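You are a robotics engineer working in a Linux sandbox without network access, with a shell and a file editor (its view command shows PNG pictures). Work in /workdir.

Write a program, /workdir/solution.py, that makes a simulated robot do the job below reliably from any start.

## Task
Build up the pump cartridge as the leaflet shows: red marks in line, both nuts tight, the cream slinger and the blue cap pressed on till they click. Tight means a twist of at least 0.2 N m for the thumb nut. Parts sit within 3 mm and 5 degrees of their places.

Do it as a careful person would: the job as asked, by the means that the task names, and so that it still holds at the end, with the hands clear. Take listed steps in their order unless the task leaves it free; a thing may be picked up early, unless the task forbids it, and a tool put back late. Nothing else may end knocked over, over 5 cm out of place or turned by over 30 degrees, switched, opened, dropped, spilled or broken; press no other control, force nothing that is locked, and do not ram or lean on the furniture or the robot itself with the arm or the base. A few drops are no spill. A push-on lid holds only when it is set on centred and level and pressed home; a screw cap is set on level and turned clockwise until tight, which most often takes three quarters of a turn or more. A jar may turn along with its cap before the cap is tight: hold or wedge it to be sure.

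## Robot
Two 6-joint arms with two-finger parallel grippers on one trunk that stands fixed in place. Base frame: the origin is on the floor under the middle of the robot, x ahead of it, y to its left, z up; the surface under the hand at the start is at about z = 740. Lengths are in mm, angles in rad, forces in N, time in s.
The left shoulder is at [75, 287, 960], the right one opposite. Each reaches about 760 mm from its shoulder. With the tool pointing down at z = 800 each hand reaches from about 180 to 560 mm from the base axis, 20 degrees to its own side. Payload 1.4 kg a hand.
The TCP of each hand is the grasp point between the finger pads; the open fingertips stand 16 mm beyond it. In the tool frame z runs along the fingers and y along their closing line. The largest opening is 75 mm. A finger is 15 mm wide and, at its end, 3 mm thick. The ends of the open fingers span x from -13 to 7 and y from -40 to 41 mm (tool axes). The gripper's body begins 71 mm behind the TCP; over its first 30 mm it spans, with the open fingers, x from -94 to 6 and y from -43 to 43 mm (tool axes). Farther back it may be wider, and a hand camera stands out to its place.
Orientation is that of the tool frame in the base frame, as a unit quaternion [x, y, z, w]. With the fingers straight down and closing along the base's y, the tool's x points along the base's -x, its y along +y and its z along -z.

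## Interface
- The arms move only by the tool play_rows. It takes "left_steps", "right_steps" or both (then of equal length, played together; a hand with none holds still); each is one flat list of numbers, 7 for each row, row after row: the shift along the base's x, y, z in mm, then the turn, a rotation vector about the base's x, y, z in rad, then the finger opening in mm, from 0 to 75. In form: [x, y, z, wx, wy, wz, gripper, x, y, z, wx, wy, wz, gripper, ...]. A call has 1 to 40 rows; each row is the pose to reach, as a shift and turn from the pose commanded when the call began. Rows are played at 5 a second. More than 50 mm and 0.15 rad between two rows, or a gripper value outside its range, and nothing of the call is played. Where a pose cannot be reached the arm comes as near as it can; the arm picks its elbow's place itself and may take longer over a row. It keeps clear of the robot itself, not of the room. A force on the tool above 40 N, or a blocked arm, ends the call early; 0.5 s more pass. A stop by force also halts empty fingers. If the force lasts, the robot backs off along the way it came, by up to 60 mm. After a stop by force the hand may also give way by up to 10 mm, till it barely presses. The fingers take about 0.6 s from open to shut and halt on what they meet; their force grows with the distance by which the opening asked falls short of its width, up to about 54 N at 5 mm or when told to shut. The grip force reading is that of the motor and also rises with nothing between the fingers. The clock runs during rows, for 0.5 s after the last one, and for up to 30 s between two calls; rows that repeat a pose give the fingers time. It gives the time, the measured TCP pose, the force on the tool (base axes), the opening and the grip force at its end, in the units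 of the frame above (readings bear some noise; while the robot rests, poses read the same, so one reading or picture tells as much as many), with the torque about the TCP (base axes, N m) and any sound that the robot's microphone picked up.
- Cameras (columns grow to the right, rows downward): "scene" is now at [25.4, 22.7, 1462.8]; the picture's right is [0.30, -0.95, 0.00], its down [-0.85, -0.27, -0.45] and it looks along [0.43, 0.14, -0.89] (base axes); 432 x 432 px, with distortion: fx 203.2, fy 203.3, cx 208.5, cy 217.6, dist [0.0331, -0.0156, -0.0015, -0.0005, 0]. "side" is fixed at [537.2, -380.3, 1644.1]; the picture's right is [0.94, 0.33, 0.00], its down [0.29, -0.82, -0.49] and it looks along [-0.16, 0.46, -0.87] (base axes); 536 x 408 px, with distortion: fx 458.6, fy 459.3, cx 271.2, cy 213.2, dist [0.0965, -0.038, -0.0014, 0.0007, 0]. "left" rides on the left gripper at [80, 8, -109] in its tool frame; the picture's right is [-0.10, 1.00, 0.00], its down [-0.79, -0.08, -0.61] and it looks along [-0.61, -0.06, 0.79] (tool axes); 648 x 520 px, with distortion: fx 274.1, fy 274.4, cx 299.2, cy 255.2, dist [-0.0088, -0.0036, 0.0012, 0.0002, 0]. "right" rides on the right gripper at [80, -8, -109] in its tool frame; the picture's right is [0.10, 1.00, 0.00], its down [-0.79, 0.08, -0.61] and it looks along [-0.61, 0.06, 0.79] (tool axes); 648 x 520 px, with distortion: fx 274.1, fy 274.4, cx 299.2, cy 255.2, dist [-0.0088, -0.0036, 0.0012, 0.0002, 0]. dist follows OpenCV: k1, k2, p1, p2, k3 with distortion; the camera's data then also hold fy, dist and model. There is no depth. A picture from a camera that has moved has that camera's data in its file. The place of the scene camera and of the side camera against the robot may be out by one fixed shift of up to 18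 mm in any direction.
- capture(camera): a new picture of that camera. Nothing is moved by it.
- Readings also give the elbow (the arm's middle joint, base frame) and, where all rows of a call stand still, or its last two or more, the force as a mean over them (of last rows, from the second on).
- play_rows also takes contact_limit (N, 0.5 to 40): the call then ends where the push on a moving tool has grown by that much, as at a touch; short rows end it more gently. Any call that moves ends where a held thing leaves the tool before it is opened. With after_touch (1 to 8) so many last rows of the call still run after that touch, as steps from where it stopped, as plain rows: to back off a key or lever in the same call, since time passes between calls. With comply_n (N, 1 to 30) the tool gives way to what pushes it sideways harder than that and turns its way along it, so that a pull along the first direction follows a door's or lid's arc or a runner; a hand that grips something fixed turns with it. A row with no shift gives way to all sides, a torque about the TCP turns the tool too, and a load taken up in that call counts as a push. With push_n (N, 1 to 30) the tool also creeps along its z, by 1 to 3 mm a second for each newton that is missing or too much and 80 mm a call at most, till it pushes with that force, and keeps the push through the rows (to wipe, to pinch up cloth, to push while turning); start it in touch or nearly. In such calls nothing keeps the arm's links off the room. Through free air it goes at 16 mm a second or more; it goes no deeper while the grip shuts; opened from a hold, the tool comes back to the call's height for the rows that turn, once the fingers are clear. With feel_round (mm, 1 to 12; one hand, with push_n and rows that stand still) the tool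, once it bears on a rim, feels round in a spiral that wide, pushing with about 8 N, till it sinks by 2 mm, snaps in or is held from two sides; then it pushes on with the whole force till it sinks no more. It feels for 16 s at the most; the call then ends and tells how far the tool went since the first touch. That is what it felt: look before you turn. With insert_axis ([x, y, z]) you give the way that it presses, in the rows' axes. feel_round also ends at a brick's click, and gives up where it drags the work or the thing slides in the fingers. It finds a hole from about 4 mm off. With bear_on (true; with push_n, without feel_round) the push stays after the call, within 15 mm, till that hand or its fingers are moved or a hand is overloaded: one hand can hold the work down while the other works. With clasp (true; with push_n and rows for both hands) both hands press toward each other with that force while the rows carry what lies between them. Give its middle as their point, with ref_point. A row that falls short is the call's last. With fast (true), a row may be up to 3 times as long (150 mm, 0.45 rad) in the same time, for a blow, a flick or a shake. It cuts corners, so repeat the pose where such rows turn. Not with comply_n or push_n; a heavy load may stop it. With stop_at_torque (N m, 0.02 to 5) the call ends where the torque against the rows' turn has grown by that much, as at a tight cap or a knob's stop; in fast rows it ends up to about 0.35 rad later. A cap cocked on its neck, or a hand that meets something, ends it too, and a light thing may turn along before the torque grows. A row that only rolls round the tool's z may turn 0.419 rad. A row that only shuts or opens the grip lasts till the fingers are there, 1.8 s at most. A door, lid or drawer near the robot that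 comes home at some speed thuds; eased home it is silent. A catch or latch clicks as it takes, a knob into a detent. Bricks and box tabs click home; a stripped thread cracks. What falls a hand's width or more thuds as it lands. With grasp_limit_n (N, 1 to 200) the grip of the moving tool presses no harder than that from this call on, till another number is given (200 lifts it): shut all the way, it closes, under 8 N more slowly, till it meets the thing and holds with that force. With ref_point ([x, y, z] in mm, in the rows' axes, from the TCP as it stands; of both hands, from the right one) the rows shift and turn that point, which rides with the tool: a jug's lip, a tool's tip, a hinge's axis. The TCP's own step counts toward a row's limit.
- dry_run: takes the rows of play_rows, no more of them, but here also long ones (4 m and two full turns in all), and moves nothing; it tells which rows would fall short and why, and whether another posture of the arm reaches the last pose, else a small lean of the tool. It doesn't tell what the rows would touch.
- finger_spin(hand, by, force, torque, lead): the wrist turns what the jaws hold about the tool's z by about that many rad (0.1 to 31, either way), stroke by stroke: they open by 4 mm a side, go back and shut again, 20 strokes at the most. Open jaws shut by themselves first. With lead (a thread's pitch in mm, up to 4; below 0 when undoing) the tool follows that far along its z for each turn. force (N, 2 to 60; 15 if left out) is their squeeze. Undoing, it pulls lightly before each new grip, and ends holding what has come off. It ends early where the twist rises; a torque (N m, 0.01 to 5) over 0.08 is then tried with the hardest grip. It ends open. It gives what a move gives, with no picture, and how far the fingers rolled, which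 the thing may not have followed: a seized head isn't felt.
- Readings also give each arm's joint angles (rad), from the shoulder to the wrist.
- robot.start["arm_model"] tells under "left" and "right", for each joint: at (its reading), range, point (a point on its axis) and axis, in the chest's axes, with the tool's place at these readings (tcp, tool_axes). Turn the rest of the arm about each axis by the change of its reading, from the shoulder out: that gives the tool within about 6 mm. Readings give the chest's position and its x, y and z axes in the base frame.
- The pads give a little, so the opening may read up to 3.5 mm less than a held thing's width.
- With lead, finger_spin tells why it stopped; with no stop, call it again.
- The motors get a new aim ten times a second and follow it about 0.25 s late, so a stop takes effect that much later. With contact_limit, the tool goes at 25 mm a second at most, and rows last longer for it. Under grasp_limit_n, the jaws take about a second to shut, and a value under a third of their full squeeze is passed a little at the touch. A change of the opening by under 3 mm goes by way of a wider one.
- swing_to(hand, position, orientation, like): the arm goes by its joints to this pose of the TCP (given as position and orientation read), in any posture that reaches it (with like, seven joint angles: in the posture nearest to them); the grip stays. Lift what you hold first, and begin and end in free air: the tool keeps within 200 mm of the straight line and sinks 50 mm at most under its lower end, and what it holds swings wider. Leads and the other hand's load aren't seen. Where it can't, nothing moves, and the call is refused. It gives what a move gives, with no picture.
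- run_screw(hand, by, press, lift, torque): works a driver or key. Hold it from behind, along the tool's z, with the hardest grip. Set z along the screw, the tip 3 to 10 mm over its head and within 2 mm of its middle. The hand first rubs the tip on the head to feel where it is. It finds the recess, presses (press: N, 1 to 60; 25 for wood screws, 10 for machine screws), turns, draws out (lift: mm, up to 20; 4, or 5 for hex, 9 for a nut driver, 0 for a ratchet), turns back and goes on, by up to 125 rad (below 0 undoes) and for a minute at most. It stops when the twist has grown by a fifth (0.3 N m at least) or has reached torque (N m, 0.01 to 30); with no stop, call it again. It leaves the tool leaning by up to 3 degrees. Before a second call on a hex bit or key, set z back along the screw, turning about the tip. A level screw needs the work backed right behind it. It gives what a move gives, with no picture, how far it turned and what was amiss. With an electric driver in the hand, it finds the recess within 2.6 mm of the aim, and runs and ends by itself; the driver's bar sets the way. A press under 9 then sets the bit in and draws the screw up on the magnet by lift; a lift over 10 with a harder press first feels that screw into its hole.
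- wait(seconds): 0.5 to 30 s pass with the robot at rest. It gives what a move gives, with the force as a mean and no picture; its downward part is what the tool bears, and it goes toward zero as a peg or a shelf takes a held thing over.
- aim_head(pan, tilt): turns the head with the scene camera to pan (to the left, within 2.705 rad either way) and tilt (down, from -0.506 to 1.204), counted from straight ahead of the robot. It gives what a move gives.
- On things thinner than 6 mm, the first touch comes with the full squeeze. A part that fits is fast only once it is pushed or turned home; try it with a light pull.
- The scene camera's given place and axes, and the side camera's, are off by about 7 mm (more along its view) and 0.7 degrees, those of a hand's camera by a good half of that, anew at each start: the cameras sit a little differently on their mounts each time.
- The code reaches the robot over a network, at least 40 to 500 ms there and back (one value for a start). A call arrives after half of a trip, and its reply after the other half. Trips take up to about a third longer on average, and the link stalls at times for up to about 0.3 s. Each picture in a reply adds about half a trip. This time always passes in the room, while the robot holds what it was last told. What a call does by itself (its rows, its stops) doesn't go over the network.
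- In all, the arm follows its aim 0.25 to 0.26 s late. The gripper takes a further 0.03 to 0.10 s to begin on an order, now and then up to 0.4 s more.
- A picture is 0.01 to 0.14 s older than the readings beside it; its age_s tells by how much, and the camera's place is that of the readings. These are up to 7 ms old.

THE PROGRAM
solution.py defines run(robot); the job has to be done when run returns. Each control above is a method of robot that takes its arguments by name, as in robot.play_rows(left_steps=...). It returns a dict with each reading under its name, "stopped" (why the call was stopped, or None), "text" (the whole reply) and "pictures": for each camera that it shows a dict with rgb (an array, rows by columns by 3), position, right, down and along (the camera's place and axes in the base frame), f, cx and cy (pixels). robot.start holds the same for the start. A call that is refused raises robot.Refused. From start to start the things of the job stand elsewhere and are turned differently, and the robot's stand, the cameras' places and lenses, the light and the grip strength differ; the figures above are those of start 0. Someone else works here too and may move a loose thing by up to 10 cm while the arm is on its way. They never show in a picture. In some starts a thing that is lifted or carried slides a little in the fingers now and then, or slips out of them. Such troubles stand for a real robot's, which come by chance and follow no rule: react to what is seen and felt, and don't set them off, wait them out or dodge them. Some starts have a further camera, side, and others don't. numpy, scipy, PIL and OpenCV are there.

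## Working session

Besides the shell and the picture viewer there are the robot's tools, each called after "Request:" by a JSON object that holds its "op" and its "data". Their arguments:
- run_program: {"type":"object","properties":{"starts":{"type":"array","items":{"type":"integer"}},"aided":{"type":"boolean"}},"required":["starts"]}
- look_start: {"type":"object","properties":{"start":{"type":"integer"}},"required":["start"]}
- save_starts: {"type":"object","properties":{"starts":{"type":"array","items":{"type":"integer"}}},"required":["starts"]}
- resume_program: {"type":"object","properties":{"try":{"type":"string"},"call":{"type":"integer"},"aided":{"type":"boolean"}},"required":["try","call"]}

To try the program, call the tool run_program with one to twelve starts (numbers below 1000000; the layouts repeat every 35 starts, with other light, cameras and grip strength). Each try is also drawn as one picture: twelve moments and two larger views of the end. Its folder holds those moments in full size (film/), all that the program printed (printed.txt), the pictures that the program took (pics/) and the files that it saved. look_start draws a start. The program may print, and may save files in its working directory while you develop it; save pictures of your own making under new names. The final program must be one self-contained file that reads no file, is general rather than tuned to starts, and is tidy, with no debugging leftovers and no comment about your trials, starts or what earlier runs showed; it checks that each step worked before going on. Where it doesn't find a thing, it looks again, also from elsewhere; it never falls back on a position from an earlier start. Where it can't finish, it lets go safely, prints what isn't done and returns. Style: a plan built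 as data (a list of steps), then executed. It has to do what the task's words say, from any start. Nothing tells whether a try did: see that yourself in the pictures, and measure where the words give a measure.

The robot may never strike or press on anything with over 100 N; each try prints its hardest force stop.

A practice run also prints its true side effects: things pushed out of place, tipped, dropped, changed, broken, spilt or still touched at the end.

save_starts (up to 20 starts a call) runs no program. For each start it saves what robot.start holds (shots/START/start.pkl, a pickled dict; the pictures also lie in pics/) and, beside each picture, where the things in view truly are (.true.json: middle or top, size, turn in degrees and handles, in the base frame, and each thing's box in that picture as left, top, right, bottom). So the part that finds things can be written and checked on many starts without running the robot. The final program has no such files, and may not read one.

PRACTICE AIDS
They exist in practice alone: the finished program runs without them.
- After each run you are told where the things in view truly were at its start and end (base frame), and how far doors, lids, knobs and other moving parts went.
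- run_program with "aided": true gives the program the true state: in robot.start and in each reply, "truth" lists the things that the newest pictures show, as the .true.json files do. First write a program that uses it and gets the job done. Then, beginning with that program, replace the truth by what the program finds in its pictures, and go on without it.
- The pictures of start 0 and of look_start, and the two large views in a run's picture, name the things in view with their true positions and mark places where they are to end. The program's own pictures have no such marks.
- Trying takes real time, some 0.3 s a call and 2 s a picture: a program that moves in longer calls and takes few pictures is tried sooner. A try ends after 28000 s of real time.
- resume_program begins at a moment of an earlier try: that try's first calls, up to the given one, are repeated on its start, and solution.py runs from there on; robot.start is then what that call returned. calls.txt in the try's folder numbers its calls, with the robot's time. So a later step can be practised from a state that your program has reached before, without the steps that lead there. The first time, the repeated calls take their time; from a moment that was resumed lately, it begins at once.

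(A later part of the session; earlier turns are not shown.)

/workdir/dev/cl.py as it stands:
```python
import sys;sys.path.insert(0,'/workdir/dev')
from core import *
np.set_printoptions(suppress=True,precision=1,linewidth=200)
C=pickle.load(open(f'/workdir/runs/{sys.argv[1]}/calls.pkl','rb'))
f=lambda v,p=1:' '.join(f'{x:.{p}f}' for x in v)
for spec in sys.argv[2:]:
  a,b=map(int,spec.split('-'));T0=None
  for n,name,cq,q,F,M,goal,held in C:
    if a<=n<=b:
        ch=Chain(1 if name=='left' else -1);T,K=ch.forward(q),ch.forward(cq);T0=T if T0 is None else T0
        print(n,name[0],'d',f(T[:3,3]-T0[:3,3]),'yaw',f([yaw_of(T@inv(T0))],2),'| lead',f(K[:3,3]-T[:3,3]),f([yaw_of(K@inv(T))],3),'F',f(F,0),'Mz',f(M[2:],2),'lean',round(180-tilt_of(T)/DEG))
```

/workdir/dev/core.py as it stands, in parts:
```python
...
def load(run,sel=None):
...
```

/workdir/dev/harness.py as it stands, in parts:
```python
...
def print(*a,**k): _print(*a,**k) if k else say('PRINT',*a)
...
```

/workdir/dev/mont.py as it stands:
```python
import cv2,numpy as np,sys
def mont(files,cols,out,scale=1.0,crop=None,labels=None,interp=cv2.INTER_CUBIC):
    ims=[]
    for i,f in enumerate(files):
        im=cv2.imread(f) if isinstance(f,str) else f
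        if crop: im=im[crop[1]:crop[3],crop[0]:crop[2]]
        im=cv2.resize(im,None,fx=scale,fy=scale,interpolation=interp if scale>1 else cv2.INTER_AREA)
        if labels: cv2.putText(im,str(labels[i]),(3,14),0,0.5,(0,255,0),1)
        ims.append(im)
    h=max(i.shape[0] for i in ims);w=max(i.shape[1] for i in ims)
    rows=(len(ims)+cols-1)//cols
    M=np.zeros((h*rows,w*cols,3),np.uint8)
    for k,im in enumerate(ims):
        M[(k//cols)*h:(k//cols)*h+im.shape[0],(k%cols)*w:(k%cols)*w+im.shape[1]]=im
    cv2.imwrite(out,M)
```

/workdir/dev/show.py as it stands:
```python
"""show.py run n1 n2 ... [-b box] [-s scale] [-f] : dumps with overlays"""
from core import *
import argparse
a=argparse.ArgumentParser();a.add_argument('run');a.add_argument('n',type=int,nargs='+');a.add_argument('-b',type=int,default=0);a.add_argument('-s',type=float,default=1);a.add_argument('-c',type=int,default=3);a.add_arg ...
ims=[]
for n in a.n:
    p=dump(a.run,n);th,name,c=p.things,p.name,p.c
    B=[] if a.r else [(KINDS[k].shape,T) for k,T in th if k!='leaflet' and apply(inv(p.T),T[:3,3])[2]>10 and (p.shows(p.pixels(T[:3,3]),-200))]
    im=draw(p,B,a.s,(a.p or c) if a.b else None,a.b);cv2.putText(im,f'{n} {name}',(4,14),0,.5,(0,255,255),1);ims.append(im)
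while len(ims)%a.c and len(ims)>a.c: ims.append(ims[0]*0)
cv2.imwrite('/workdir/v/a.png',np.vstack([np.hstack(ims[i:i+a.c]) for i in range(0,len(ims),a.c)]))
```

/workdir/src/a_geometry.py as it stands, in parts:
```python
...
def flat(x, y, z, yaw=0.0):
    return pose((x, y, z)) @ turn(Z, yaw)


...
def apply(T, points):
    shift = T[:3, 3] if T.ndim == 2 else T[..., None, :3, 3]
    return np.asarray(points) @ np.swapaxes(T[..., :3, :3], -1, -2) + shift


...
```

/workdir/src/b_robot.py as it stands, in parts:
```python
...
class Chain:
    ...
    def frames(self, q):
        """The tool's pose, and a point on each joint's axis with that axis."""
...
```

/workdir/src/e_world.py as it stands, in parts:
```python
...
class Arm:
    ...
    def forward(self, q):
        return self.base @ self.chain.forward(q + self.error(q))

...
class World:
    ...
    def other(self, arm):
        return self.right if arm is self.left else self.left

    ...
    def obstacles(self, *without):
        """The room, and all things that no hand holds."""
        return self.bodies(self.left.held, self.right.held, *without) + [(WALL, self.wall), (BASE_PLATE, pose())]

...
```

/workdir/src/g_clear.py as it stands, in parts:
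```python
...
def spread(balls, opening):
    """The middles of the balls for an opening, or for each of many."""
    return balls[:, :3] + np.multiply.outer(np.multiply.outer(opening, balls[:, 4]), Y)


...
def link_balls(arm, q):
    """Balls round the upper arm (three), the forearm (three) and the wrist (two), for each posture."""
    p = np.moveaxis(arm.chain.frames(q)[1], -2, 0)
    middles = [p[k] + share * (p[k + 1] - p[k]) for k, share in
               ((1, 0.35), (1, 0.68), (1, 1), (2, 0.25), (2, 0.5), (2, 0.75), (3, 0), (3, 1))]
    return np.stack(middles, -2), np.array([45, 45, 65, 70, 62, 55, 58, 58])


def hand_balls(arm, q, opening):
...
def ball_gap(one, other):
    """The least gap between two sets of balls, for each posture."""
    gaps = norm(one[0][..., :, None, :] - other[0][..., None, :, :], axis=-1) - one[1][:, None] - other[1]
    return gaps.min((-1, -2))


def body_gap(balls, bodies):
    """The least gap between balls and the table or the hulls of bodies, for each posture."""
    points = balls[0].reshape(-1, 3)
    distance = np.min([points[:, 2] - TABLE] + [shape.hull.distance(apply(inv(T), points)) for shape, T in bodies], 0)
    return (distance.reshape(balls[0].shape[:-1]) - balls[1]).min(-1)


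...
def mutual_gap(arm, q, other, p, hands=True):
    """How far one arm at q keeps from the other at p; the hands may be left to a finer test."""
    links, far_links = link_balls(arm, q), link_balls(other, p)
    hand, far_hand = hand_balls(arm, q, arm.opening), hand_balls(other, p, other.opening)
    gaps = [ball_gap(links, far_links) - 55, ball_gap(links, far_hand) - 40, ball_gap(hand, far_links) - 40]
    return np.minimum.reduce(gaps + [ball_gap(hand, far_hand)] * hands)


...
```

```bash
cd /workdir/dev; ls ../runs/030_start168/d | awk -F. '$1>=680 && $1<=690 && $2=="jpg"'; python show.py '030*168' 681 684 685 -b 160 -s 2.6
```

```text
0681.jpg
0684.jpg
0685.jpg
```

View /workdir/v/a.png

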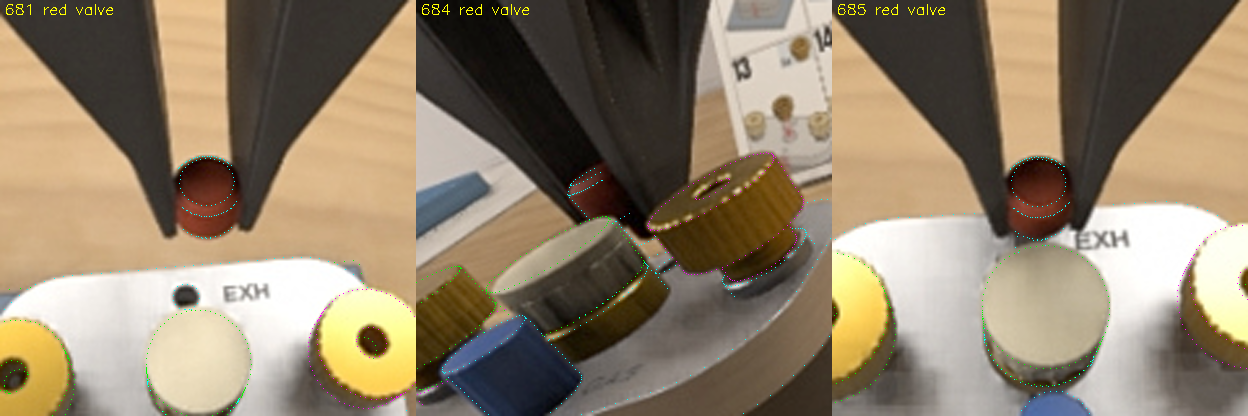

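```bash
cd /workdir/dev; cat > t49.py <<'E'
from core import *
a,g,P=pickle.load(open('/workdir/runs/030_start168/stop_0665.pkl','rb'));w=a.world;o=w.other(a)
print(o.T[:3,3],o.q)
def parts(q):
        links,sizes=link_balls(a,q);tools=a.chain.forward(q);hand=apply(tools,spread(HAND_CORNERS,a.opening)),HAND_CORNERS[:,3]
        return np.round([body_gap((links[...,1:,:],sizes[1:]),w.obstacles()),body_gap((hand[0]+50*Z,hand[1]+5),[(BASE_PLATE,flat(0,0,50))]),ball_gap(hand,(COLUMNS[:,:3],COLUMNS[:,3]+8)),ball_gap((links[...,3:,:],sizes[3:]),(COLUMNS[:,:3],COLUMNS[:,3])),ball_gap(hand,(links[...,:5,:],sizes[:5])),mutual_gap(a,q,o,o.q),body_gap(hand_balls(a,q,a.opening),w.obstacles())])
for q in P: print(q,parts(q),a.chain.forward(q)[:3,3].round())
T=a.chain.forward(a.q);print(a.chain.frames(a.q)[1].round(),apply(T,CAMERA).round(),apply(T,GRIPPER_BODY[0].corners).round(),T[:3,:3])
E
python t49.py; python cl.py 030_start168 653-671; cat x_dry.py | head -30
cat > t50.py <<'E'
import re,glob,collections,numpy as np
R=collections.defaultdict(list)
for d in glob.glob('/workdir/runs/02[89]*')+glob.glob('/workdir/runs/030*'):
    taps=[]
    for l in open(d+'/log.txt'):
        m=re.search(r'tap ([\d.]+) aim \[.*?\] \[(.*?)\] \[(.*?)\]',l)
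        if m: taps.append((float(m[1]),float(m[2].split()[2]),float(m[3].split()[2])))
        m=re.search(r'checkpoint \d+ (.*) real',l)
        if m:
            for r,a,b in taps: R[m[1],r].append(r-b)
            taps=[]
for k,v in R.items(): print(k,np.histogram(np.clip(v,-2,6.9),np.arange(-2,7.1,1))[0])
E
python t50.py
```

```text
[414.41 192.61 919.63] [ 0.78  0.72  1.61 -0.4   0.84 -0.26]
[ 0.89  0.14  2.75 -0.39  2.72  0.95] [ 28.   6. 119.  64. 110.  23. -10.] [331. 184. 844.]
[ 0.89  0.1   2.74 -0.33  2.72  0.95] [ 36.   6. 118.  65. 110.  21.  -4.] [331. 184. 852.]
[ 0.89  0.05  2.73 -0.28  2.72  0.95] [ 44.   6. 118.  67. 111.  20.   3.] [331. 184. 860.]
[ 0.89  0.01  2.72 -0.23  2.72  0.95] [ 51.   6. 118.  69. 111.  19.   3.] [331. 184. 868.]
[ 0.89 -0.03  2.7  -0.18  2.72  0.95] [ 59.   6. 118.  71. 111.  20.   3.] [331. 184. 876.]
[ 0.88 -0.05  2.69 -0.15  2.72  0.94] [ 64.   6. 118.  72. 110.  19.   3.] [331. 184. 882.]
[ 0.88 -0.06  2.69 -0.13  2.72  0.94] [ 67.   6. 118.  73. 110.  18.   3.] [331. 184. 884.]
[[  60.  300.  919.]
 [  73.  284.  960.]
 [  99.  252. 1221.]
 [ 172.  163.  996.]
 [ 199.  129.  937.]
 [ 199.  129.  937.]] [211. 134. 800.] [[223. 183. 864.]
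 [251. 202. 960.]
 [288. 125. 965.]
 [259. 105. 868.]
 [254. 197. 851.]
 [283. 217. 947.]
 [319. 139. 952.]
 [291. 120. 856.]] [[-0.28 -0.43  0.86]
 [-0.19  0.9   0.39]
 [-0.94 -0.06 -0.33]]
653 l d 0.0 0.0 0.0 yaw 0.00 | lead -1.0 0.8 1.4 -0.005 F 1 -2 -0 Mz 0.00 lean 74
655 l d -0.7 0.3 -32.7 yaw -0.00 | lead 0.0 -0.7 0.5 -0.011 F -2 -0 -0 Mz 0.03 lean 72
656 r d 72.9 1.9 28.3 yaw 1.09 | lead -0.4 2.5 -1.6 0.011 F -2 -2 0 Mz -0.04 lean 75
659 l d -2.8 -0.0 -43.4 yaw 0.01 | lead -0.7 1.2 -1.0 -0.009 F 0 -1 2 Mz 0.01 lean 72
660 l d -3.0 -0.7 -46.5 yaw 0.00 | lead 0.7 0.9 0.7 -0.006 F -0 1 1 Mz -0.01 lean 72
661 l d -3.8 -0.9 -48.6 yaw -0.01 | lead -10.0 3.4 -15.3 -0.044 F 0 2 6 Mz -0.04 lean 71
662 l d -3.4 -1.0 -50.1 yaw -0.01 | lead -0.0 -0.0 -0.0 0.000 F 0 1 6 Mz 0.02 lean 71
663 l d -3.4 -1.1 -50.0 yaw -0.01 | lead 0.1 0.1 -0.1 -0.001 F 2 1 6 Mz -0.01 lean 71
664 l d -4.5 -1.6 -51.6 yaw -0.01 | lead 1.2 0.6 1.5 0.006 F -0 1 5 Mz 0.01 lean 71
665 l d -5.5 -0.9 -51.4 yaw -0.01 | lead -0.0 0.0 -0.0 0.000 F 1 -1 3 Mz 0.03 lean 71
666 l d -5.7 -0.8 -51.6 yaw -0.01 | lead 1.1 -0.8 -0.0 -0.000 F 1 -2 6 Mz 0.00 lean 71
667 l d -17.2 4.3 -48.1 yaw -0.04 | lead 0.0 -0.0 -0.0 0.000 F 1 0 -2 Mz -0.06 lean 67
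668 l d -5.1 -4.7 -48.1 yaw -0.03 | lead 0.5 3.1 -0.2 0.018 F 0 0 2 Mz 0.00 lean 70
669 l d -20.1 -6.4 -42.8 yaw -0.02 | lead 0.0 0.0 -0.0 0.000 F 1 1 -0 Mz -0.03 lean 70
670 l d -6.6 -6.1 -46.6 yaw -0.03 | lead 2.0 4.6 -1.7 0.014 F -0 0 1 Mz 0.00 lean 70
671 l d -20.8 -9.4 -40.8 yaw -0.02 | lead 0.0 0.0 0.0 0.000 F 2 1 -1 Mz -0.06 lean 71
LIMIT[0]=600
def main(robot):
    f=Fitter(robot);w=f.world;w.wall=flat(0,-2000,0)
    for a in w.arms: a.errors[:]=0
    rng=np.random.default_rng();out=[];t0=time.time()
    def whole(a,q):
        l,h=link_balls(a,q),hand_balls(a,q,a.opening);return np.concatenate([l[0][...,2:,:],h[0]],-2),np.r_[l[1][2:],h[1]]
    def bgap(a,q):
        b=whole(a,q);d=BASE_PLATE.distance(b[0].reshape(-1,3),500).reshape(b[0].shape[:-1])-b[1]
        return np.minimum(d.min(-1),ball_gap(b,(COLUMNS[:,:3],COLUMNS[:,3])))
    def mgap(a,q): o=w.other(a);return ball_gap(whole(a,q),whole(o,o.q))
    def sample(a,n,lo,hi):
        yaw,pitch,roll=rng.uniform((-150,-60,-50),(150,90,50),(n,3)).T*DEG
        T=pose(rng.uniform(lo,hi,(n,3))*(1,a.chain.side,1))@turn(Z,yaw)@turn(Y,-pitch)@turn(X,roll)@DOWN
        return T[a.chain.room(a.chain.inverse(T))>.1]
    def tests(a,gap,lo,hi):
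        A=sample(a,1500,lo,hi);q=a.chain.inverse(A);g=np.minimum(bgap(a,q),mgap(a,q));A=A[(g>60)&(gap(a,q)<110)]
        if not len(A): return
        A=np.concatenate([A]*4);B=A.copy();B[:,:3,3]+=130*unit(rng.normal(size=(len(A),3)));q=a.chain.inverse(B)
        ok=a.chain.room(q)>.05;A,B,q=A[ok],B[ok],q[ok];ok=gap(a,q)<-5;A,B=A[ok],B[ok]
        for _ in range(6):
            C=P=a.command;seq=[];L=W=0
            while len(A):
                d=norm(A[:,:3,3]-P[:3,3],axis=1);r=norm(rotvec((inv(P)@A)[:,:3,:3]),axis=1);k=(d/320+r).argmin() if seq else rng.integers(len(A))
                L+=d[k]+260;W+=r[k]
                if L>3900 or W>12: break
                seq+=[A[k],B[k],A[k]];P=A[k];A,B=np.delete(A,k,0),np.delete(B,k,0)
            if not seq: return
            rows=[(*(T[:3,3]-C[:3,3]),*rotvec(T[:3,:3]@C[:3,:3].T),a.asked) for T in seq]
            try: r=robot.r.dry_run(**{a.name+'_steps':np.ravel(rows).tolist()})
('dowel pin', 12.0) [ 0  1 21 12 11  0  3  9 32]
('thick stator ring', 74.0) [ 0  1  2  0  0  0  3 10 12]
('thick stator ring', 14.0) [ 0  0  0  0  0  0  6 12  7]
('tall rotor', 22.0) [ 0  0  0  0  0  0  0  7 17]
('tall rotor', 10.5) [ 1  3  0  0  1  1  1 10 12]
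('long vane', 21.5) [15 13  9  2  1  0  3 26 19]
('middle plate', 52.0) [ 0  0  0  0  0  0  0  7 13]
('thin stator ring', 42.0) [ 0  0  1  0  0  0  2 12  4]
('short rotor', 16.0) [ 0  0  0  0  0  0  2  6 10]
('short rotor', 9.5) [0 0 4 0 0 0 3 7 8]
('short vane', 15.5) [ 4  9 19  1 12  3 11 15  3]
('end cover', 26.0) [20  4 10  8  1  1  5  5  6]
('washer', 14.0) [ 1  3  0  1  3  1  6  8 20]
('thumb nut', 10.0) [ 7 83 27  3 28 91 13 17  5]
('bearing bush', 25.0) [ 0  8  0  0  0  0  3  5 10]
('bearing bush', 9.0) [ 1 29  0  1  0  1  2  8  6]
('slinger', 7.0) [20  0  0  0  0  1  3  8  4]
('blue cap', 9.0) [2 1 1 0 0 0 2 4 9]
('red valve', 9.0) [10 10  0  1  1  0  2  5  5]
```

```bash
cd /workdir; ls; wc src/*.py; cat solution.py; cat dev/x_full.py; cat dev/harness.py; ls runs | tail -20; df -h /workdir | tail -1
```

```text
dev
pics
runs
shots
solution.py
src
start0
v
   270   1390  10507 src/a_geometry.py
   116    822   5761 src/b_robot.py
   140    971   7473 src/c_parts.py
   175   1241   9559 src/d_vision.py
   244   1121   9771 src/e_world.py
   240   1635  12569 src/f_find.py
   192   1426  10678 src/g_clear.py
   178   1064   9288 src/h_hands.py
   238   1552  12464 src/i_grips.py
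   204   1117   9714 src/j_survey.py
   209   1122   9611 src/k_handle.py
   473   2501  22335 src/m_job.py
    16     43    588 src/z_run.py
  2695  16005 130318 total
import sys;sys.path.insert(0,'/workdir/dev')
import core
for f in ('harness','x1'): exec(compile(open(f'/workdir/dev/{f}.py').read(),f'/workdir/dev/{f}.py','exec'),core.__dict__)
run=core.run
ATTEMPTS=4;LIMIT[0]=4200
def main(robot):
    f=Fitter(robot);w=f.world
    f.persist(f.survey);say('found',len(w.things));checkpoint(f,'survey')
    try: f.persist(f.bring_stand_near)
    except Trouble as e: say('GAVE UP stand',e)
    checkpoint(f,'stand')
    for k,st in enumerate(PLAN):
        try:
            if st.on is STAND or any(t.fitted for t in w.all(st.on)): f.persist(f.carry_out,st)
        except TimeUp: raise
        except Exception as e:
            say('GAVE UP',st.kind.name,repr(e))
            if not isinstance(e,Trouble): traceback.print_exc(file=LOG)
            if st.kind in PLATES: break
            with suppress(Trouble): f.recover()
        checkpoint(f,f'{k+1} {st.kind.name}')
    f.persist(f.leave)
    for p in range(2):
        by_nearness(w,w.stand.centre)[0].look_at(ring(w.stand.centre+40*Z,100),(25,65)[p]);say('END',[(t['name'].split()[-1],) for t in TRUTH.get('now',[])].__len__(),truth(None))
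run=guarded(main)
"""dev: logging wrapper round the real program"""

import traceback
LOG=open('log.txt','a');T0=time.time();N=[0];TRUTH={};CALLS=[]
def say(*a): print(f'{N[0]:4d}',*[np.round(x,2) if isinstance(x,(np.ndarray,float)) else x for x in a],file=LOG,flush=True)
class Spy:
    def __init__(s,r): s.r=r;s.start=r.start;s.Refused=r.Refused
    def __reduce__(s): return (int,())
    def __getattr__(s,name):
        def f(**kw):
            if time.time()-T0>LIMIT[0] or os.path.exists('/workdir/STOP'): raise TimeUp()
            r=getattr(s.r,name)(**kw);N[0]+=1
            ex=[l for l in r['text'].split('\n') if not l.startswith(('left_','right_','time','chest','head','stops so'))and 'allow' not in l]
            if name!='capture' and (ex or r['stopped']): say('!!',name,r['stopped'],ex)
            if r.get('truth') and name=='capture': TRUTH['now']=r['truth']
            return r
        return f
def truth(kind):
    tr=TRUTH.get('now',[]);st=[t for t in tr if 'stand' in t['name']]
    if not st: return None
    S=inv(flat(*st[0]['centre'][:2],740,st[0]['yaw']*DEG))
    return [(apply(S,t['centre'])[:2].round(1).tolist(),t['foot_top_z'][0]-740,round(wrap(t['yaw']-st[0]['yaw'],360)),t['tilt']) for t in tr if (kind is None or t['name']==kind.name or kind.name.split()[-1]==t['name'].split()[-1] and kind in (WASHER,VALVE,CAP,SLINGER)) and norm(apply(S,t['centre'])[:2])<70]
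os.makedirs('d',exist_ok=True)
_look=Hand.look
def look(s):
    p=_look(s);p.n=N[0];cv2.imwrite(f'd/{p.n:04d}.jpg',p.rgb[...,::-1],[1,97,cv2.IMWRITE_JPEG_SAMPLING_FACTOR,cv2.IMWRITE_JPEG_SAMPLING_FACTOR_444]);keep(s.world,p,'look',s.T[:3,3]);return p
def keep(s,p,name,c): pickle.dump((p.T,p.focal,p.middle,p.distortion,TRUTH.get('now'),[(t.kind.name,t.T) for t in s.things],[(a.opening,a.T) for a in s.arms],name,c),open(f'd/{p.n:04d}.pkl','wb'))
Hand.look=look
_sight=World.sight
def sight(s,picture,arm,frame,shape,least=.45):
    before=inv(arm.camera.T)@frame.T;f=_sight(s,picture,arm,frame,shape,least)
    if s.bench is not None and least<9:
        name=frame.kind.name if isinstance(frame,Thing) else 'fingers';c=apply(f.T,shape.centre)
        say('   see',arm.name[0],name,f'q={f.quality:.2f} n={f.seen:.0f} d={picture.distance(c):.0f}',(untwist(inv(before)@inv(arm.camera.T)@frame.T)/np.repeat([1,DEG],3)).round(1))
        keep(s,picture,name,apply(frame.T,shape.centre))
    return f
World.sight=sight
_play=Hand.play
def play(s,postures,*a,**k):
    g=s.goal
    try: return _play(s,postures,*a,**k)
    except Stopped as e:
        if 'torque grew' not in str(e) and 'held thing' not in str(e): pickle.dump((s,g,postures),open(f'stop_{N[0]:04d}.pkl','wb'))
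        raise
    finally: CALLS.append((N[0],s.name,s.chain.inverse(s.command),s.q,s.force,s.torque,s.goal,s.held and s.held.kind.name))
Hand.play=play
_settle=Hand.settle
def settle(s,*a,**k):
    r=_settle(s,*a,**k);say('   settle',s.name[0],s.T[:3,3]-s.forward(s.goal)[:3,3],'bias',(s.bias*np.repeat([1,1000],3)).round(1));return r
Hand.settle=settle
def trace(name,fmt=lambda a,r:''):
    owner,_,attr=name.rpartition('.');g=getattr(globals()[owner],attr) if owner else globals()[attr]
    def f(*a,**k):
        t=time.process_time()
        try: r=g(*a,**k)
        except Trouble as e: say(name,'TROUBLE',e);raise
        say(name,fmt(a,r),f'[{time.process_time()-t:.1f}s]');return r
    setattr(globals()[owner],attr,f) if owner else globals().__setitem__(attr,f)
def lean(T): return round(180-tilt_of(T)/DEG)
trace('identify',lambda a,r:f'{a[1][:3,3]} {r.kind and r.kind.name} {r.merit:.2f} tilt {r.kind and round(tilt_of(r.T)/DEG)} proof {r.proof:.0f}')
trace('tell_way_round',lambda a,r:f'{a[1].proof:.0f} {yaw_of(a[1].T)/DEG:.0f} tilt {tilt_of(a[1].T)/DEG:.0f} true {ab(a[1].kind)}')
trace('find_nested',lambda a,r:f'{a[1].name} {len(a[0].all(a[1]))}')
trace('Fitter.choose_grip',lambda a,r:f'{a[1].kind.name} at {a[2][:3,3].round()} cost {r[0]:.2f} '+(f'{r[1].name} w={r[2].width} lean={lean(a[2]@r[2].G)}' if r[1] else ''))
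trace('close_on',lambda a,r:f'{a[0].opening} of {a[2].width}')
for n in ('pass_on','sweep','Hand.back_off','Fitter.press','Fitter.tighten','Fitter.line_up'): trace(n)
trace('set_down',lambda a,r:f'{a[1][:3,3].round()}')
trace('close_looks',lambda a,r:f'{a[1].round()} {a[2]} {[p.n for p in r]}')
trace('seek',lambda a,r:f'{a[1].name} {[(t.centre.round(),round(tilt_of(t.T)/DEG)) for t in a[0].all(a[1])]} true {ab(a[1])}')
trace('seek_stand',lambda a,r:f'{a[0].stand.centre.round()} {yaw_of(a[0].stand.T)/DEG:.0f} true {ab(STAND)}')
trace('plan_slide',lambda a,r:f'{r[0]} {[t.kind.name for t in r[1]]}')
trace('slide_stand',lambda a,r:f'{a[0].stand.centre.round()}')
trace('Fitter.tap',lambda a,r:f'{a[4]} aim {a[5][:2].round(1)} {r[0].round(1)} {r[1].round(1)} F {a[1].force}')
trace('Fitter.lower',lambda a,r:f'{a[0].offset(a[1].held,a[2]).round(1)} lean {lean(a[1].T)} {a[1].name}')
trace('Fitter.start_thread',lambda a,r:f'{a[1].held.T[2,3]-838:.1f}')
trace('improvised',lambda a,r:f'{a[1].kind.name} '+(f'{r.cost[0]:.1f} open {r.opening[0]:.0f} lean {lean(a[1].T@r.G[0])} at {apply(r.G[0],PAD).round()} across {r.G[0][:3,1].round(1)}' if len(r) else ''))
trace('Fitter.is_tight',lambda a,r:f'{r} {a[1].torque} {a[1].opening}')
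trace('stroke',lambda a,r:f'{a[0].name} {r[0]:.1f} {r[2]:.1f}')
trace('Fitter.bear_down',lambda a,r:f'{a[0].world.clicks} {a[1].force}')
trace('Fitter.inspect',lambda a,r:f'{np.round(r,2)} {[p.n for p in a[2]]} {truth(a[1].kind)}')
def ab(k): return [(t['centre'],t['yaw'],t['tilt']) for t in TRUTH.get('now',[]) if t['name']==k.name or k.name.split()[-1]==t['name'].split()[-1] and k in (WASHER,VALVE,CAP,SLINGER,STAND)]
class TimeUp(Exception): pass
LIMIT=[1e9]
_print=print
def print(*a,**k): _print(*a,**k) if k else say('PRINT',*a)
def checkpoint(f,tag):
    pickle.dump((f,N[0]),open(f'ck_{N[0]:04d}.pkl','wb'));say('==== checkpoint',tag,f'real {time.time()-T0:.0f}s cpu {time.process_time():.0f}s')
def restore(robot,path):
    f,N[0]=pickle.load(open(path,'rb'));f.world.robot=robot;return f
def guarded(main):
    def run(robot):
        try: main(Spy(robot))
        except Exception: traceback.print_exc(file=LOG);_print(traceback.format_exc()[-200:])
        finally: pickle.dump(CALLS,open('calls.pkl','wb'));say(f'end real {time.time()-T0:.0f}s cpu {time.process_time():.0f}s')
    return run
028_start138
028_start139
028_start140
029_start105
029_start106
029_start107
030_start143
030_start144
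030_start149
030_start152
030_start155
030_start156
030_start158
030_start162
030_start163
030_start168
030_start171
030_start174
032_start156
032_start171
/dev/vda        252G  6.5G   75G   8% /
```

```bash
cd /workdir; cat src/a_geometry.py src/b_robot.py
```

```text
from contextlib import suppress
from dataclasses import dataclass, field
from functools import cached_property, lru_cache
from itertools import islice, pairwise, product

import cv2
import numpy as np
from scipy.sparse.csgraph import dijkstra
from scipy.spatial.distance import cdist
from scipy.spatial.transform import Rotation

# ---------------------------------------------------------------- geometry

DEG = np.pi / 180
X, Y, Z = np.eye(3)
norm = np.linalg.norm


def rot(vector):
    return Rotation.from_rotvec(vector).as_matrix()


def rotvec(R):
    return Rotation.from_matrix(R).as_rotvec()


def pose(p=(0, 0, 0), R=np.eye(3)):
    """A 4 x 4 pose, or a stack of them."""
    T = np.zeros(np.broadcast_shapes(np.shape(p)[:-1], np.shape(R)[:-2]) + (4, 4))
    T[..., :3, :3], T[..., :3, 3], T[..., 3, 3] = R, p, 1
    return T


def turn(axis, angle):
    """The turn by an angle (or by each of many) about a unit axis."""
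    K, angle = skew(axis), np.asarray(angle)[..., None, None]
    return pose(R=np.eye(3) + np.sin(angle) * K + (1 - np.cos(angle)) * (K @ K))


def flat(x, y, z, yaw=0.0):
    return pose((x, y, z)) @ turn(Z, yaw)


def inv(T):
    R = np.swapaxes(T[..., :3, :3], -1, -2)
    return pose(-(R @ T[..., :3, 3:])[..., 0], R)


def apply(T, points):
    shift = T[:3, 3] if T.ndim == 2 else T[..., None, :3, 3]
    return np.asarray(points) @ np.swapaxes(T[..., :3, :3], -1, -2) + shift


def twist(d):
    """The small motion with shift d[:3] and turn d[3:]."""
    return pose(d[:3], rot(d[3:]))


def untwist(T):
    return np.r_[T[:3, 3], rotvec(T[:3, :3])]


def skew(v):
    return np.array([[0, -v[2], v[1]], [v[2], 0, -v[0]], [-v[1], v[0], 0]])


def adjoint(T):
    """Carries a small motion from the frame T into the frame that T is given in."""
    A = np.zeros((6, 6))
    A[:3, :3] = A[3:, 3:] = T[:3, :3]
    A[:3, 3:] = skew(T[:3, 3]) @ T[:3, :3]
    return A


def between(A, B, shares):
    """Poses on the straight way from A to B."""
    d = np.outer(shares, untwist(inv(A) @ B))
    return A @ pose(d[:, :3], rot(d[:, 3:]))


def shifted(T, shift):
    return pose(shift) @ T


def raised(T, height):
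    return shifted(T, np.multiply.outer(height, Z))


def yaw_of(T):
    return np.arctan2(T[1, 0] - T[0, 1], T[0, 0] + T[1, 1])


def tilt_of(T):
    return np.arccos(np.clip(T[..., 2, 2], -1, 1))


def wrap(angle, period=2 * np.pi):
    return (angle + period / 2) % period - period / 2


def unit(v):
    return v / np.maximum(norm(v, axis=-1, keepdims=True), 1e-9)


def circle(diameter, x=0.0, y=0.0):
    a = np.linspace(0, 2 * np.pi, 32 if diameter > 15 else 20, endpoint=False)
    return np.c_[x + diameter / 2 * np.cos(a), y + diameter / 2 * np.sin(a)]


def oblong(length, width, radius=0.0, x=0.0, y=0.0):
    arc = np.linspace(0, np.pi / 2, 10) if radius else [0]
    return np.array([[x + sx * (length / 2 - radius) + radius * np.cos(a + k * np.pi / 2),
                      y + sy * (width / 2 - radius) + radius * np.sin(a + k * np.pi / 2)]
                     for k, (sx, sy) in enumerate([(1, 1), (-1, 1), (-1, -1), (1, -1)]) for a in arc])


def angles(count):
    return np.arange(count) * 2 * np.pi / count


def ring(centre, diameter):
    return centre + turn(Z, angles(8))[:, :3, 0] * diameter / 2


def scatter(shift, angle, axes=np.eye(4)):
    """The covariance of a pose that is off by about so many mm and degrees along and about the given axes."""
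    spread = adjoint(axes) * np.r_[np.ones(3) * shift, np.ones(3) * angle * DEG]
    return spread @ spread.T


def rim(outline, z, step):
    """Points along a closed outline, each with the piece of the outline it stands for and the side it is on."""
    sides = np.roll(outline, -1, 0) - outline
    ends = np.r_[0, np.cumsum(norm(sides, axis=1))]
    count = max(int(ends[-1] / step), 16)
    s = (np.arange(count) + 0.5) * ends[-1] / count
    side = np.searchsorted(ends, s) - 1
    way = unit(sides)[side]
    xy = outline[side] + way * (s - ends[side])[:, None]
    return np.c_[xy, np.full(count, z), way * ends[-1] / count, np.zeros(count)], side


FOOT, TOP, SIDE, HOLE = range(4)


class Solid:
    """A convex outline drawn up from z0 to z1, where it may have become another one (top).

    Bores (diameter, x, y) go right through; pits and sockets are outlines sunk into its top and its foot.
    Its edges may appear up to about `soft` mm from where they are drawn.
    """

    def __init__(self, outline, z0, z1, top=None, bores=(), pits=(), sockets=(), soft=0.15):
        top = outline if top is None else top
        self.z0, self.z1, self.bores, self.soft = z0, z1, bores, soft
        self.low, self.high = (np.c_[xy, np.full(len(xy), z)] for xy, z in ((outline, z0), (top, z1)))
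        self.corners = np.r_[self.low, self.high]
        self.centre = (self.corners.min(0) + self.corners.max(0)) / 2
        self.radius = norm(self.corners - self.centre, axis=1).max()
        self.step = 0.7 + self.radius / 30
        normals = unit(np.cross(np.roll(self.low, -1, 0) - self.low, self.high - self.low))
        self.planes = np.r_[normals, [-Z, Z]]
        self.limits = np.r_[(normals * self.low).sum(1), -z0, z1]
        self._list_edges((outline, top), (sockets, pits))

    def _list_edges(self, outlines, hollows):
        """Each edge point goes with the two faces that meet there."""
        n, edges, faces = len(self.low), [], []

        def add(points, kind, one, other):
            edges.append(np.c_[points, np.full(len(points), kind)])
            faces.append(np.c_[np.broadcast_to(one, len(points)), np.broadcast_to(other, len(points))])

        for kind, z in ((FOOT, self.z0), (TOP, self.z1)):
            way = np.repeat([1, 1 if kind == TOP else -1], 3)
            points, side = rim(outlines[kind], z, self.step)
            add(points * way, kind, n + kind, side)
            for hole in [circle(*bore) for bore in self.bores] + list(hollows[kind]):
                add(rim(hole, z, self.step)[0] * way, HOLE, n + kind, n + kind)
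        count = int(np.ceil((self.z1 - self.z0) / self.step))
        for k, (low, high) in enumerate(zip(self.low, self.high)):
            piece = (high - low) / count
            add(np.c_[low + np.outer(np.arange(count) + 0.5, piece), np.tile(piece, (count, 1))], SIDE, k, (k - 1) % n)
        self.all_edges, self.faces = np.vstack(edges), np.vstack(faces).T
        bend = (self.planes[self.faces[0]] * self.planes[self.faces[1]]).sum(1)
        self.sharp = (bend < 0.8) | (self.all_edges[:, 6] == HOLE)

    def edges(self, eye):
        """The edges that face the eye, as rows of point, piece and kind."""
        one, other = (self.planes @ eye > self.limits)[self.faces]
        keep = (one != other) | (one & self.sharp)
        edges = self.all_edges[keep]
        edges[(edges[:, 6] == SIDE) & ~one[keep], 3:6] *= -1
        return edges

    def hides(self, points, eye, grow):
        """Which of the points have this solid, grown by so much, between them and the eye."""
        rays = points - eye
        rate = rays @ self.planes.T
        t = (self.limits + grow - self.planes @ eye) / np.where(rate == 0, 1e-9, rate)
        enter = np.where(rate < 0, t, 0).max(1)
        leave = np.where(rate >= 0, t, 1).min(1, initial=1)
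        hidden = enter < leave
        for diameter, x, y in self.bores:
            ends = eye[:2] - (x, y) + np.stack([enter, leave])[..., None] * rays[:, :2]
            hidden &= norm(ends, axis=2).max(0) > diameter / 2 - grow
        return hidden

    def distance(self, points):
        """How far points lie outside the solid (below zero: inside)."""
        out = points @ self.planes.T - self.limits
        side, end = out[:, :-2].max(1), out[:, -2:].max(1)
        for diameter, x, y in self.bores:
            side = np.maximum(side, diameter / 2 - np.hypot(points[:, 0] - x, points[:, 1] - y))
        return np.where((side > 0) & (end > 0), np.hypot(side, end), np.maximum(side, end))


class Shape:
    """Several solids in one frame."""

    def __init__(self, *solids):
        self.solids = solids
        self.corners = np.vstack([solid.corners for solid in solids])
        self.centre = (self.corners.min(0) + self.corners.max(0)) / 2
        self.radius = norm(self.corners - self.centre, axis=1).max()
        self.soft = np.outer([solid.soft for solid in solids], [3.0, 1, 1, 1]).ravel()

    @cached_property
    def cloud(self):
        """Points along all edges, a few mm apart."""
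        points = np.vstack([self.corners, *[solid.all_edges[:, :3] for solid in self.solids]])
        return points[np.unique(np.round(points / (1 + self.radius / 30)), axis=0, return_index=True)[1]]

    @cached_property
    def skin(self):
        """Points all over the surface, and the way that it faces at each."""
        step = 0.8 + self.radius / 35
        grid = np.meshgrid(*map(np.arange, self.corners.min(0) - step / 2, self.corners.max(0) + step, [step] * 3))
        points = np.reshape(grid, (3, -1)).T
        points = points[np.abs(self.distance(points, 5) - step / 2) < step / 2]
        distance = self.distance(points, 5)[:, None]
        normals = unit(self.distance(points[:, None] + 0.01 * np.eye(3), 5) - distance)
        return points - distance * normals, normals

    @cached_property
    def hull(self):
        """One plain solid round the whole."""
        if len(self.corners) == 8:
            return self.solids[0]
        size = np.ptp(self.corners, axis=0)
        return Solid(oblong(*size[:2], 0, *self.centre[:2]), *(self.centre[2] + size[2] * np.array([-0.5, 0.5])))

    def edges(self, eye):
        """The edges seen from the eye, as rows of point, piece and group (four kinds a solid)."""
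        edges = np.vstack([solid.edges(eye) + np.r_[np.zeros(6), 4 * k] for k, solid in enumerate(self.solids)])
        if len(self.solids) > 1:
            edges = edges[~self.hides(edges[:, :3], eye, -0.05)]
        return edges

    def hides(self, points, eye, grow):
        return np.any([solid.hides(points, eye, grow) for solid in self.solids], axis=0)

    def distance(self, points, most):
        """How far each point is from the shape, counted up to `most`."""
        found = np.full(points.shape[:-1], float(most))
        for solid in self.solids:
            near = np.all(np.abs(points - solid.centre) < np.ptp(solid.corners, axis=0) / 2 + most, axis=-1)
            if near.any():
                found[near] = np.minimum(found[near], solid.distance(points[near]))
        return found


# ---------------------------------------------------------------- the robot's build

TABLE = 740.0
CLEAR_HEIGHT = TABLE + 135
TIP = 16.0
PAD = np.array([0.8, 0, TIP - 4])
DOWN = turn(Y, np.pi)
WIDEST = 75.0
CAMERA = np.array([80.0, 7.8, -109.0])
CAMERA_BOX = [(70, -118), (91, -102), (107, -122), (86, -138)]
MID_POSTURE = np.array([0.4, 0.5, 1.5, 0.9, 1.57, 0.0])

# Cuts through a finger: z, its back and front along x, its inside and outside along y from the half opening.
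FINGER = [(TIP, -5.4, 7, -0.1, 2.85), (-10.8, -28.5, 7, 0.6, 7.65), (-35, -50.2, 7, 2.25, 17.5), (-54, -90, 7, 4, 25),
          (-66, -94, 7, 4, 25)]
GRIPPER_BODY = [Solid(oblong(102, 86, x=-43), -101, -64), Solid(circle(62, x=-44), -190, -101)]
BASE_PLATE = Shape(Solid(oblong(336, 886), 790, 860))
WALL = Shape(Solid(oblong(2400, 400, y=-200), 700, 1700))


def finger(side, opening):
    """The solids of one finger, from its tip up."""
    cuts = [(z, oblong(front - back, outside - inside, 0, (front + back) / 2, side * (opening + inside + outside) / 2))
            for z, back, front, inside, outside in FINGER]
    return [Solid(low, z0, z1, top=high, soft=0.05) for (z1, high), (z0, low) in zip(cuts, cuts[1:])]


@lru_cache(64)
def gripper(opening):
    return Shape(*finger(1, opening), *finger(-1, opening), *GRIPPER_BODY)


class Fingertips(Shape):
    """The fingers' ends as the hand's own camera sees them: dark shapes with nothing but an outline."""

    def __init__(self, opening):
        super().__init__(*finger(1, opening)[:2], *finger(-1, opening)[:2])
        for solid in self.solids:
            solid.sharp[:] = False

    def edges(self, eye):
        edges = super().edges(eye)
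        return edges[(edges[:, 6] % 4 == SIDE) | (edges[:, 2] == TIP)]


class Chain:
    """The joints of one arm as it is built. Every method takes one posture or pose, or a stack of them."""

    RANGE = np.array([[-2.583, 3.019], [-1.536, 2.059], [0.035, 3.054], [-1.536, 1.536], [0.035, 3.107],
                      [-2.059, 2.059]])

    def __init__(self, side):
        self.side = side
        self.points = np.array([[x, side * 300, z] for x, z in
                                ((60, 919), (80, 960), (80, 1224), (20, 1469), (20, 1543), (20, 1543))], float)
        self.axes = np.array([-side * Z, Y, Y, Y, -side * X, Y])
        self.tool = pose((64, side * 133.7, 1543)) @ turn(X, side * np.pi / 2)
        along = unit(np.array([-0.6094, -side * 0.0597, 0.7906]))
        right = unit(np.cross(along, Z))
        self.mount = pose(CAMERA * (1, side, 1), np.c_[right, np.cross(along, right), along])

    def frames(self, q):
        """The tool's pose, and a point on each joint's axis with that axis."""
        T, points, axes = pose(np.zeros(np.shape(q)[:-1] + (3,))), [], []
        for k, (point, axis) in enumerate(zip(self.points, self.axes)):
            points.append(T[..., :3, :3] @ point + T[..., :3, 3])
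            axes.append(T[..., :3, :3] @ axis)
            joint = turn(axis, q[..., k])
            joint[..., :3, 3] = point - joint[..., :3, :3] @ point
            T = T @ joint
        return T @ self.tool, np.stack(points, -2), np.stack(axes, -2)

    def forward(self, q):
        return self.frames(q)[0]

    def inverse(self, T):
        """The posture for a pose of the tool; not a number where the arm is too short."""
        s, x, z = self.side, T[..., :3, 0], T[..., :3, 2]
        wrist = T[..., :3, 3] - 166.3 * z - 44 * x - (60, s * 300, 960)
        out = unit(wrist * (1, 1, 0))
        across = np.cross(Z, out)
        pitch = np.arctan2((z * out).sum(-1), z[..., 2]) % (2 * np.pi)
        u, v = (wrist * out).sum(-1) - 20 - 74 * np.sin(pitch), wrist[..., 2] - 74 * np.cos(pitch)
        upper, fore = 264, np.hypot(60, 245)
        cos = (u * u + v * v - upper ** 2 - fore ** 2) / (2 * upper * fore)
        bend = np.arccos(np.where(np.abs(cos) < 0.99, cos, np.nan))
        shoulder = np.arctan2(u, v) - np.arctan2(fore * np.sin(bend), upper + fore * cos)
        elbow = bend + np.arctan2(60, 245)
        level = out * np.cos(pitch)[..., None] - Z * np.sin(pitch)[..., None]
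        return np.stack([-s * np.arctan2(out[..., 1], out[..., 0]), shoulder, elbow, pitch - shoulder - elbow,
                         np.arccos(np.clip(-s * (z * across).sum(-1), -1, 1)),
                         np.arctan2(-s * (np.cross(level, x) * z).sum(-1), (level * x).sum(-1))], -1)

    def room(self, q):
        """How far a posture is from the nearest end of a joint's travel, or from a straight elbow or wrist."""
        ends = np.minimum(q - self.RANGE[:, 0], self.RANGE[:, 1] - q).min(-1)
        return np.nan_to_num(np.minimum.reduce([ends, q[..., 2] - 0.38, 1.35 - np.abs(q[..., 4] - np.pi / 2)]), nan=-1)

    def jacobian(self, q):
        """How the tool shifts and turns, in the base's axes, with each joint."""
        T, points, axes = self.frames(q)
        return np.swapaxes(np.concatenate([np.cross(axes, T[..., None, :3, 3] - points), axes], -1), -1, -2)

    def weight(self, q, held=None):
        """The torque (N m) that the arm's own weight and that of a held thing put on each joint."""
        T, points, axes = self.frames(q)
        p = np.moveaxis(points, -2, 0)
        masses = [(1, 1.47, (p[1] + p[2]) / 2), (2, 0.98, (p[2] + p[3]) / 2), (3, 0.47, 0.2 * p[3] + 0.8 * p[4]),
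                  (5, 1.1, p[4] + T[..., :3, :3] @ (6, 0, 67))]
        if held:
            masses.append((5, held.kind.mass, T[..., :3, :] @ held.local @ (*held.shape.centre, 1)))
        lever = sum(mass * (centre[..., None, :] - points) * (np.arange(6) <= joint)[:, None]
                    for joint, mass, centre in masses)
        return (lever[..., 0] * axes[..., 1] - lever[..., 1] * axes[..., 0]) * 9.81e-3
```

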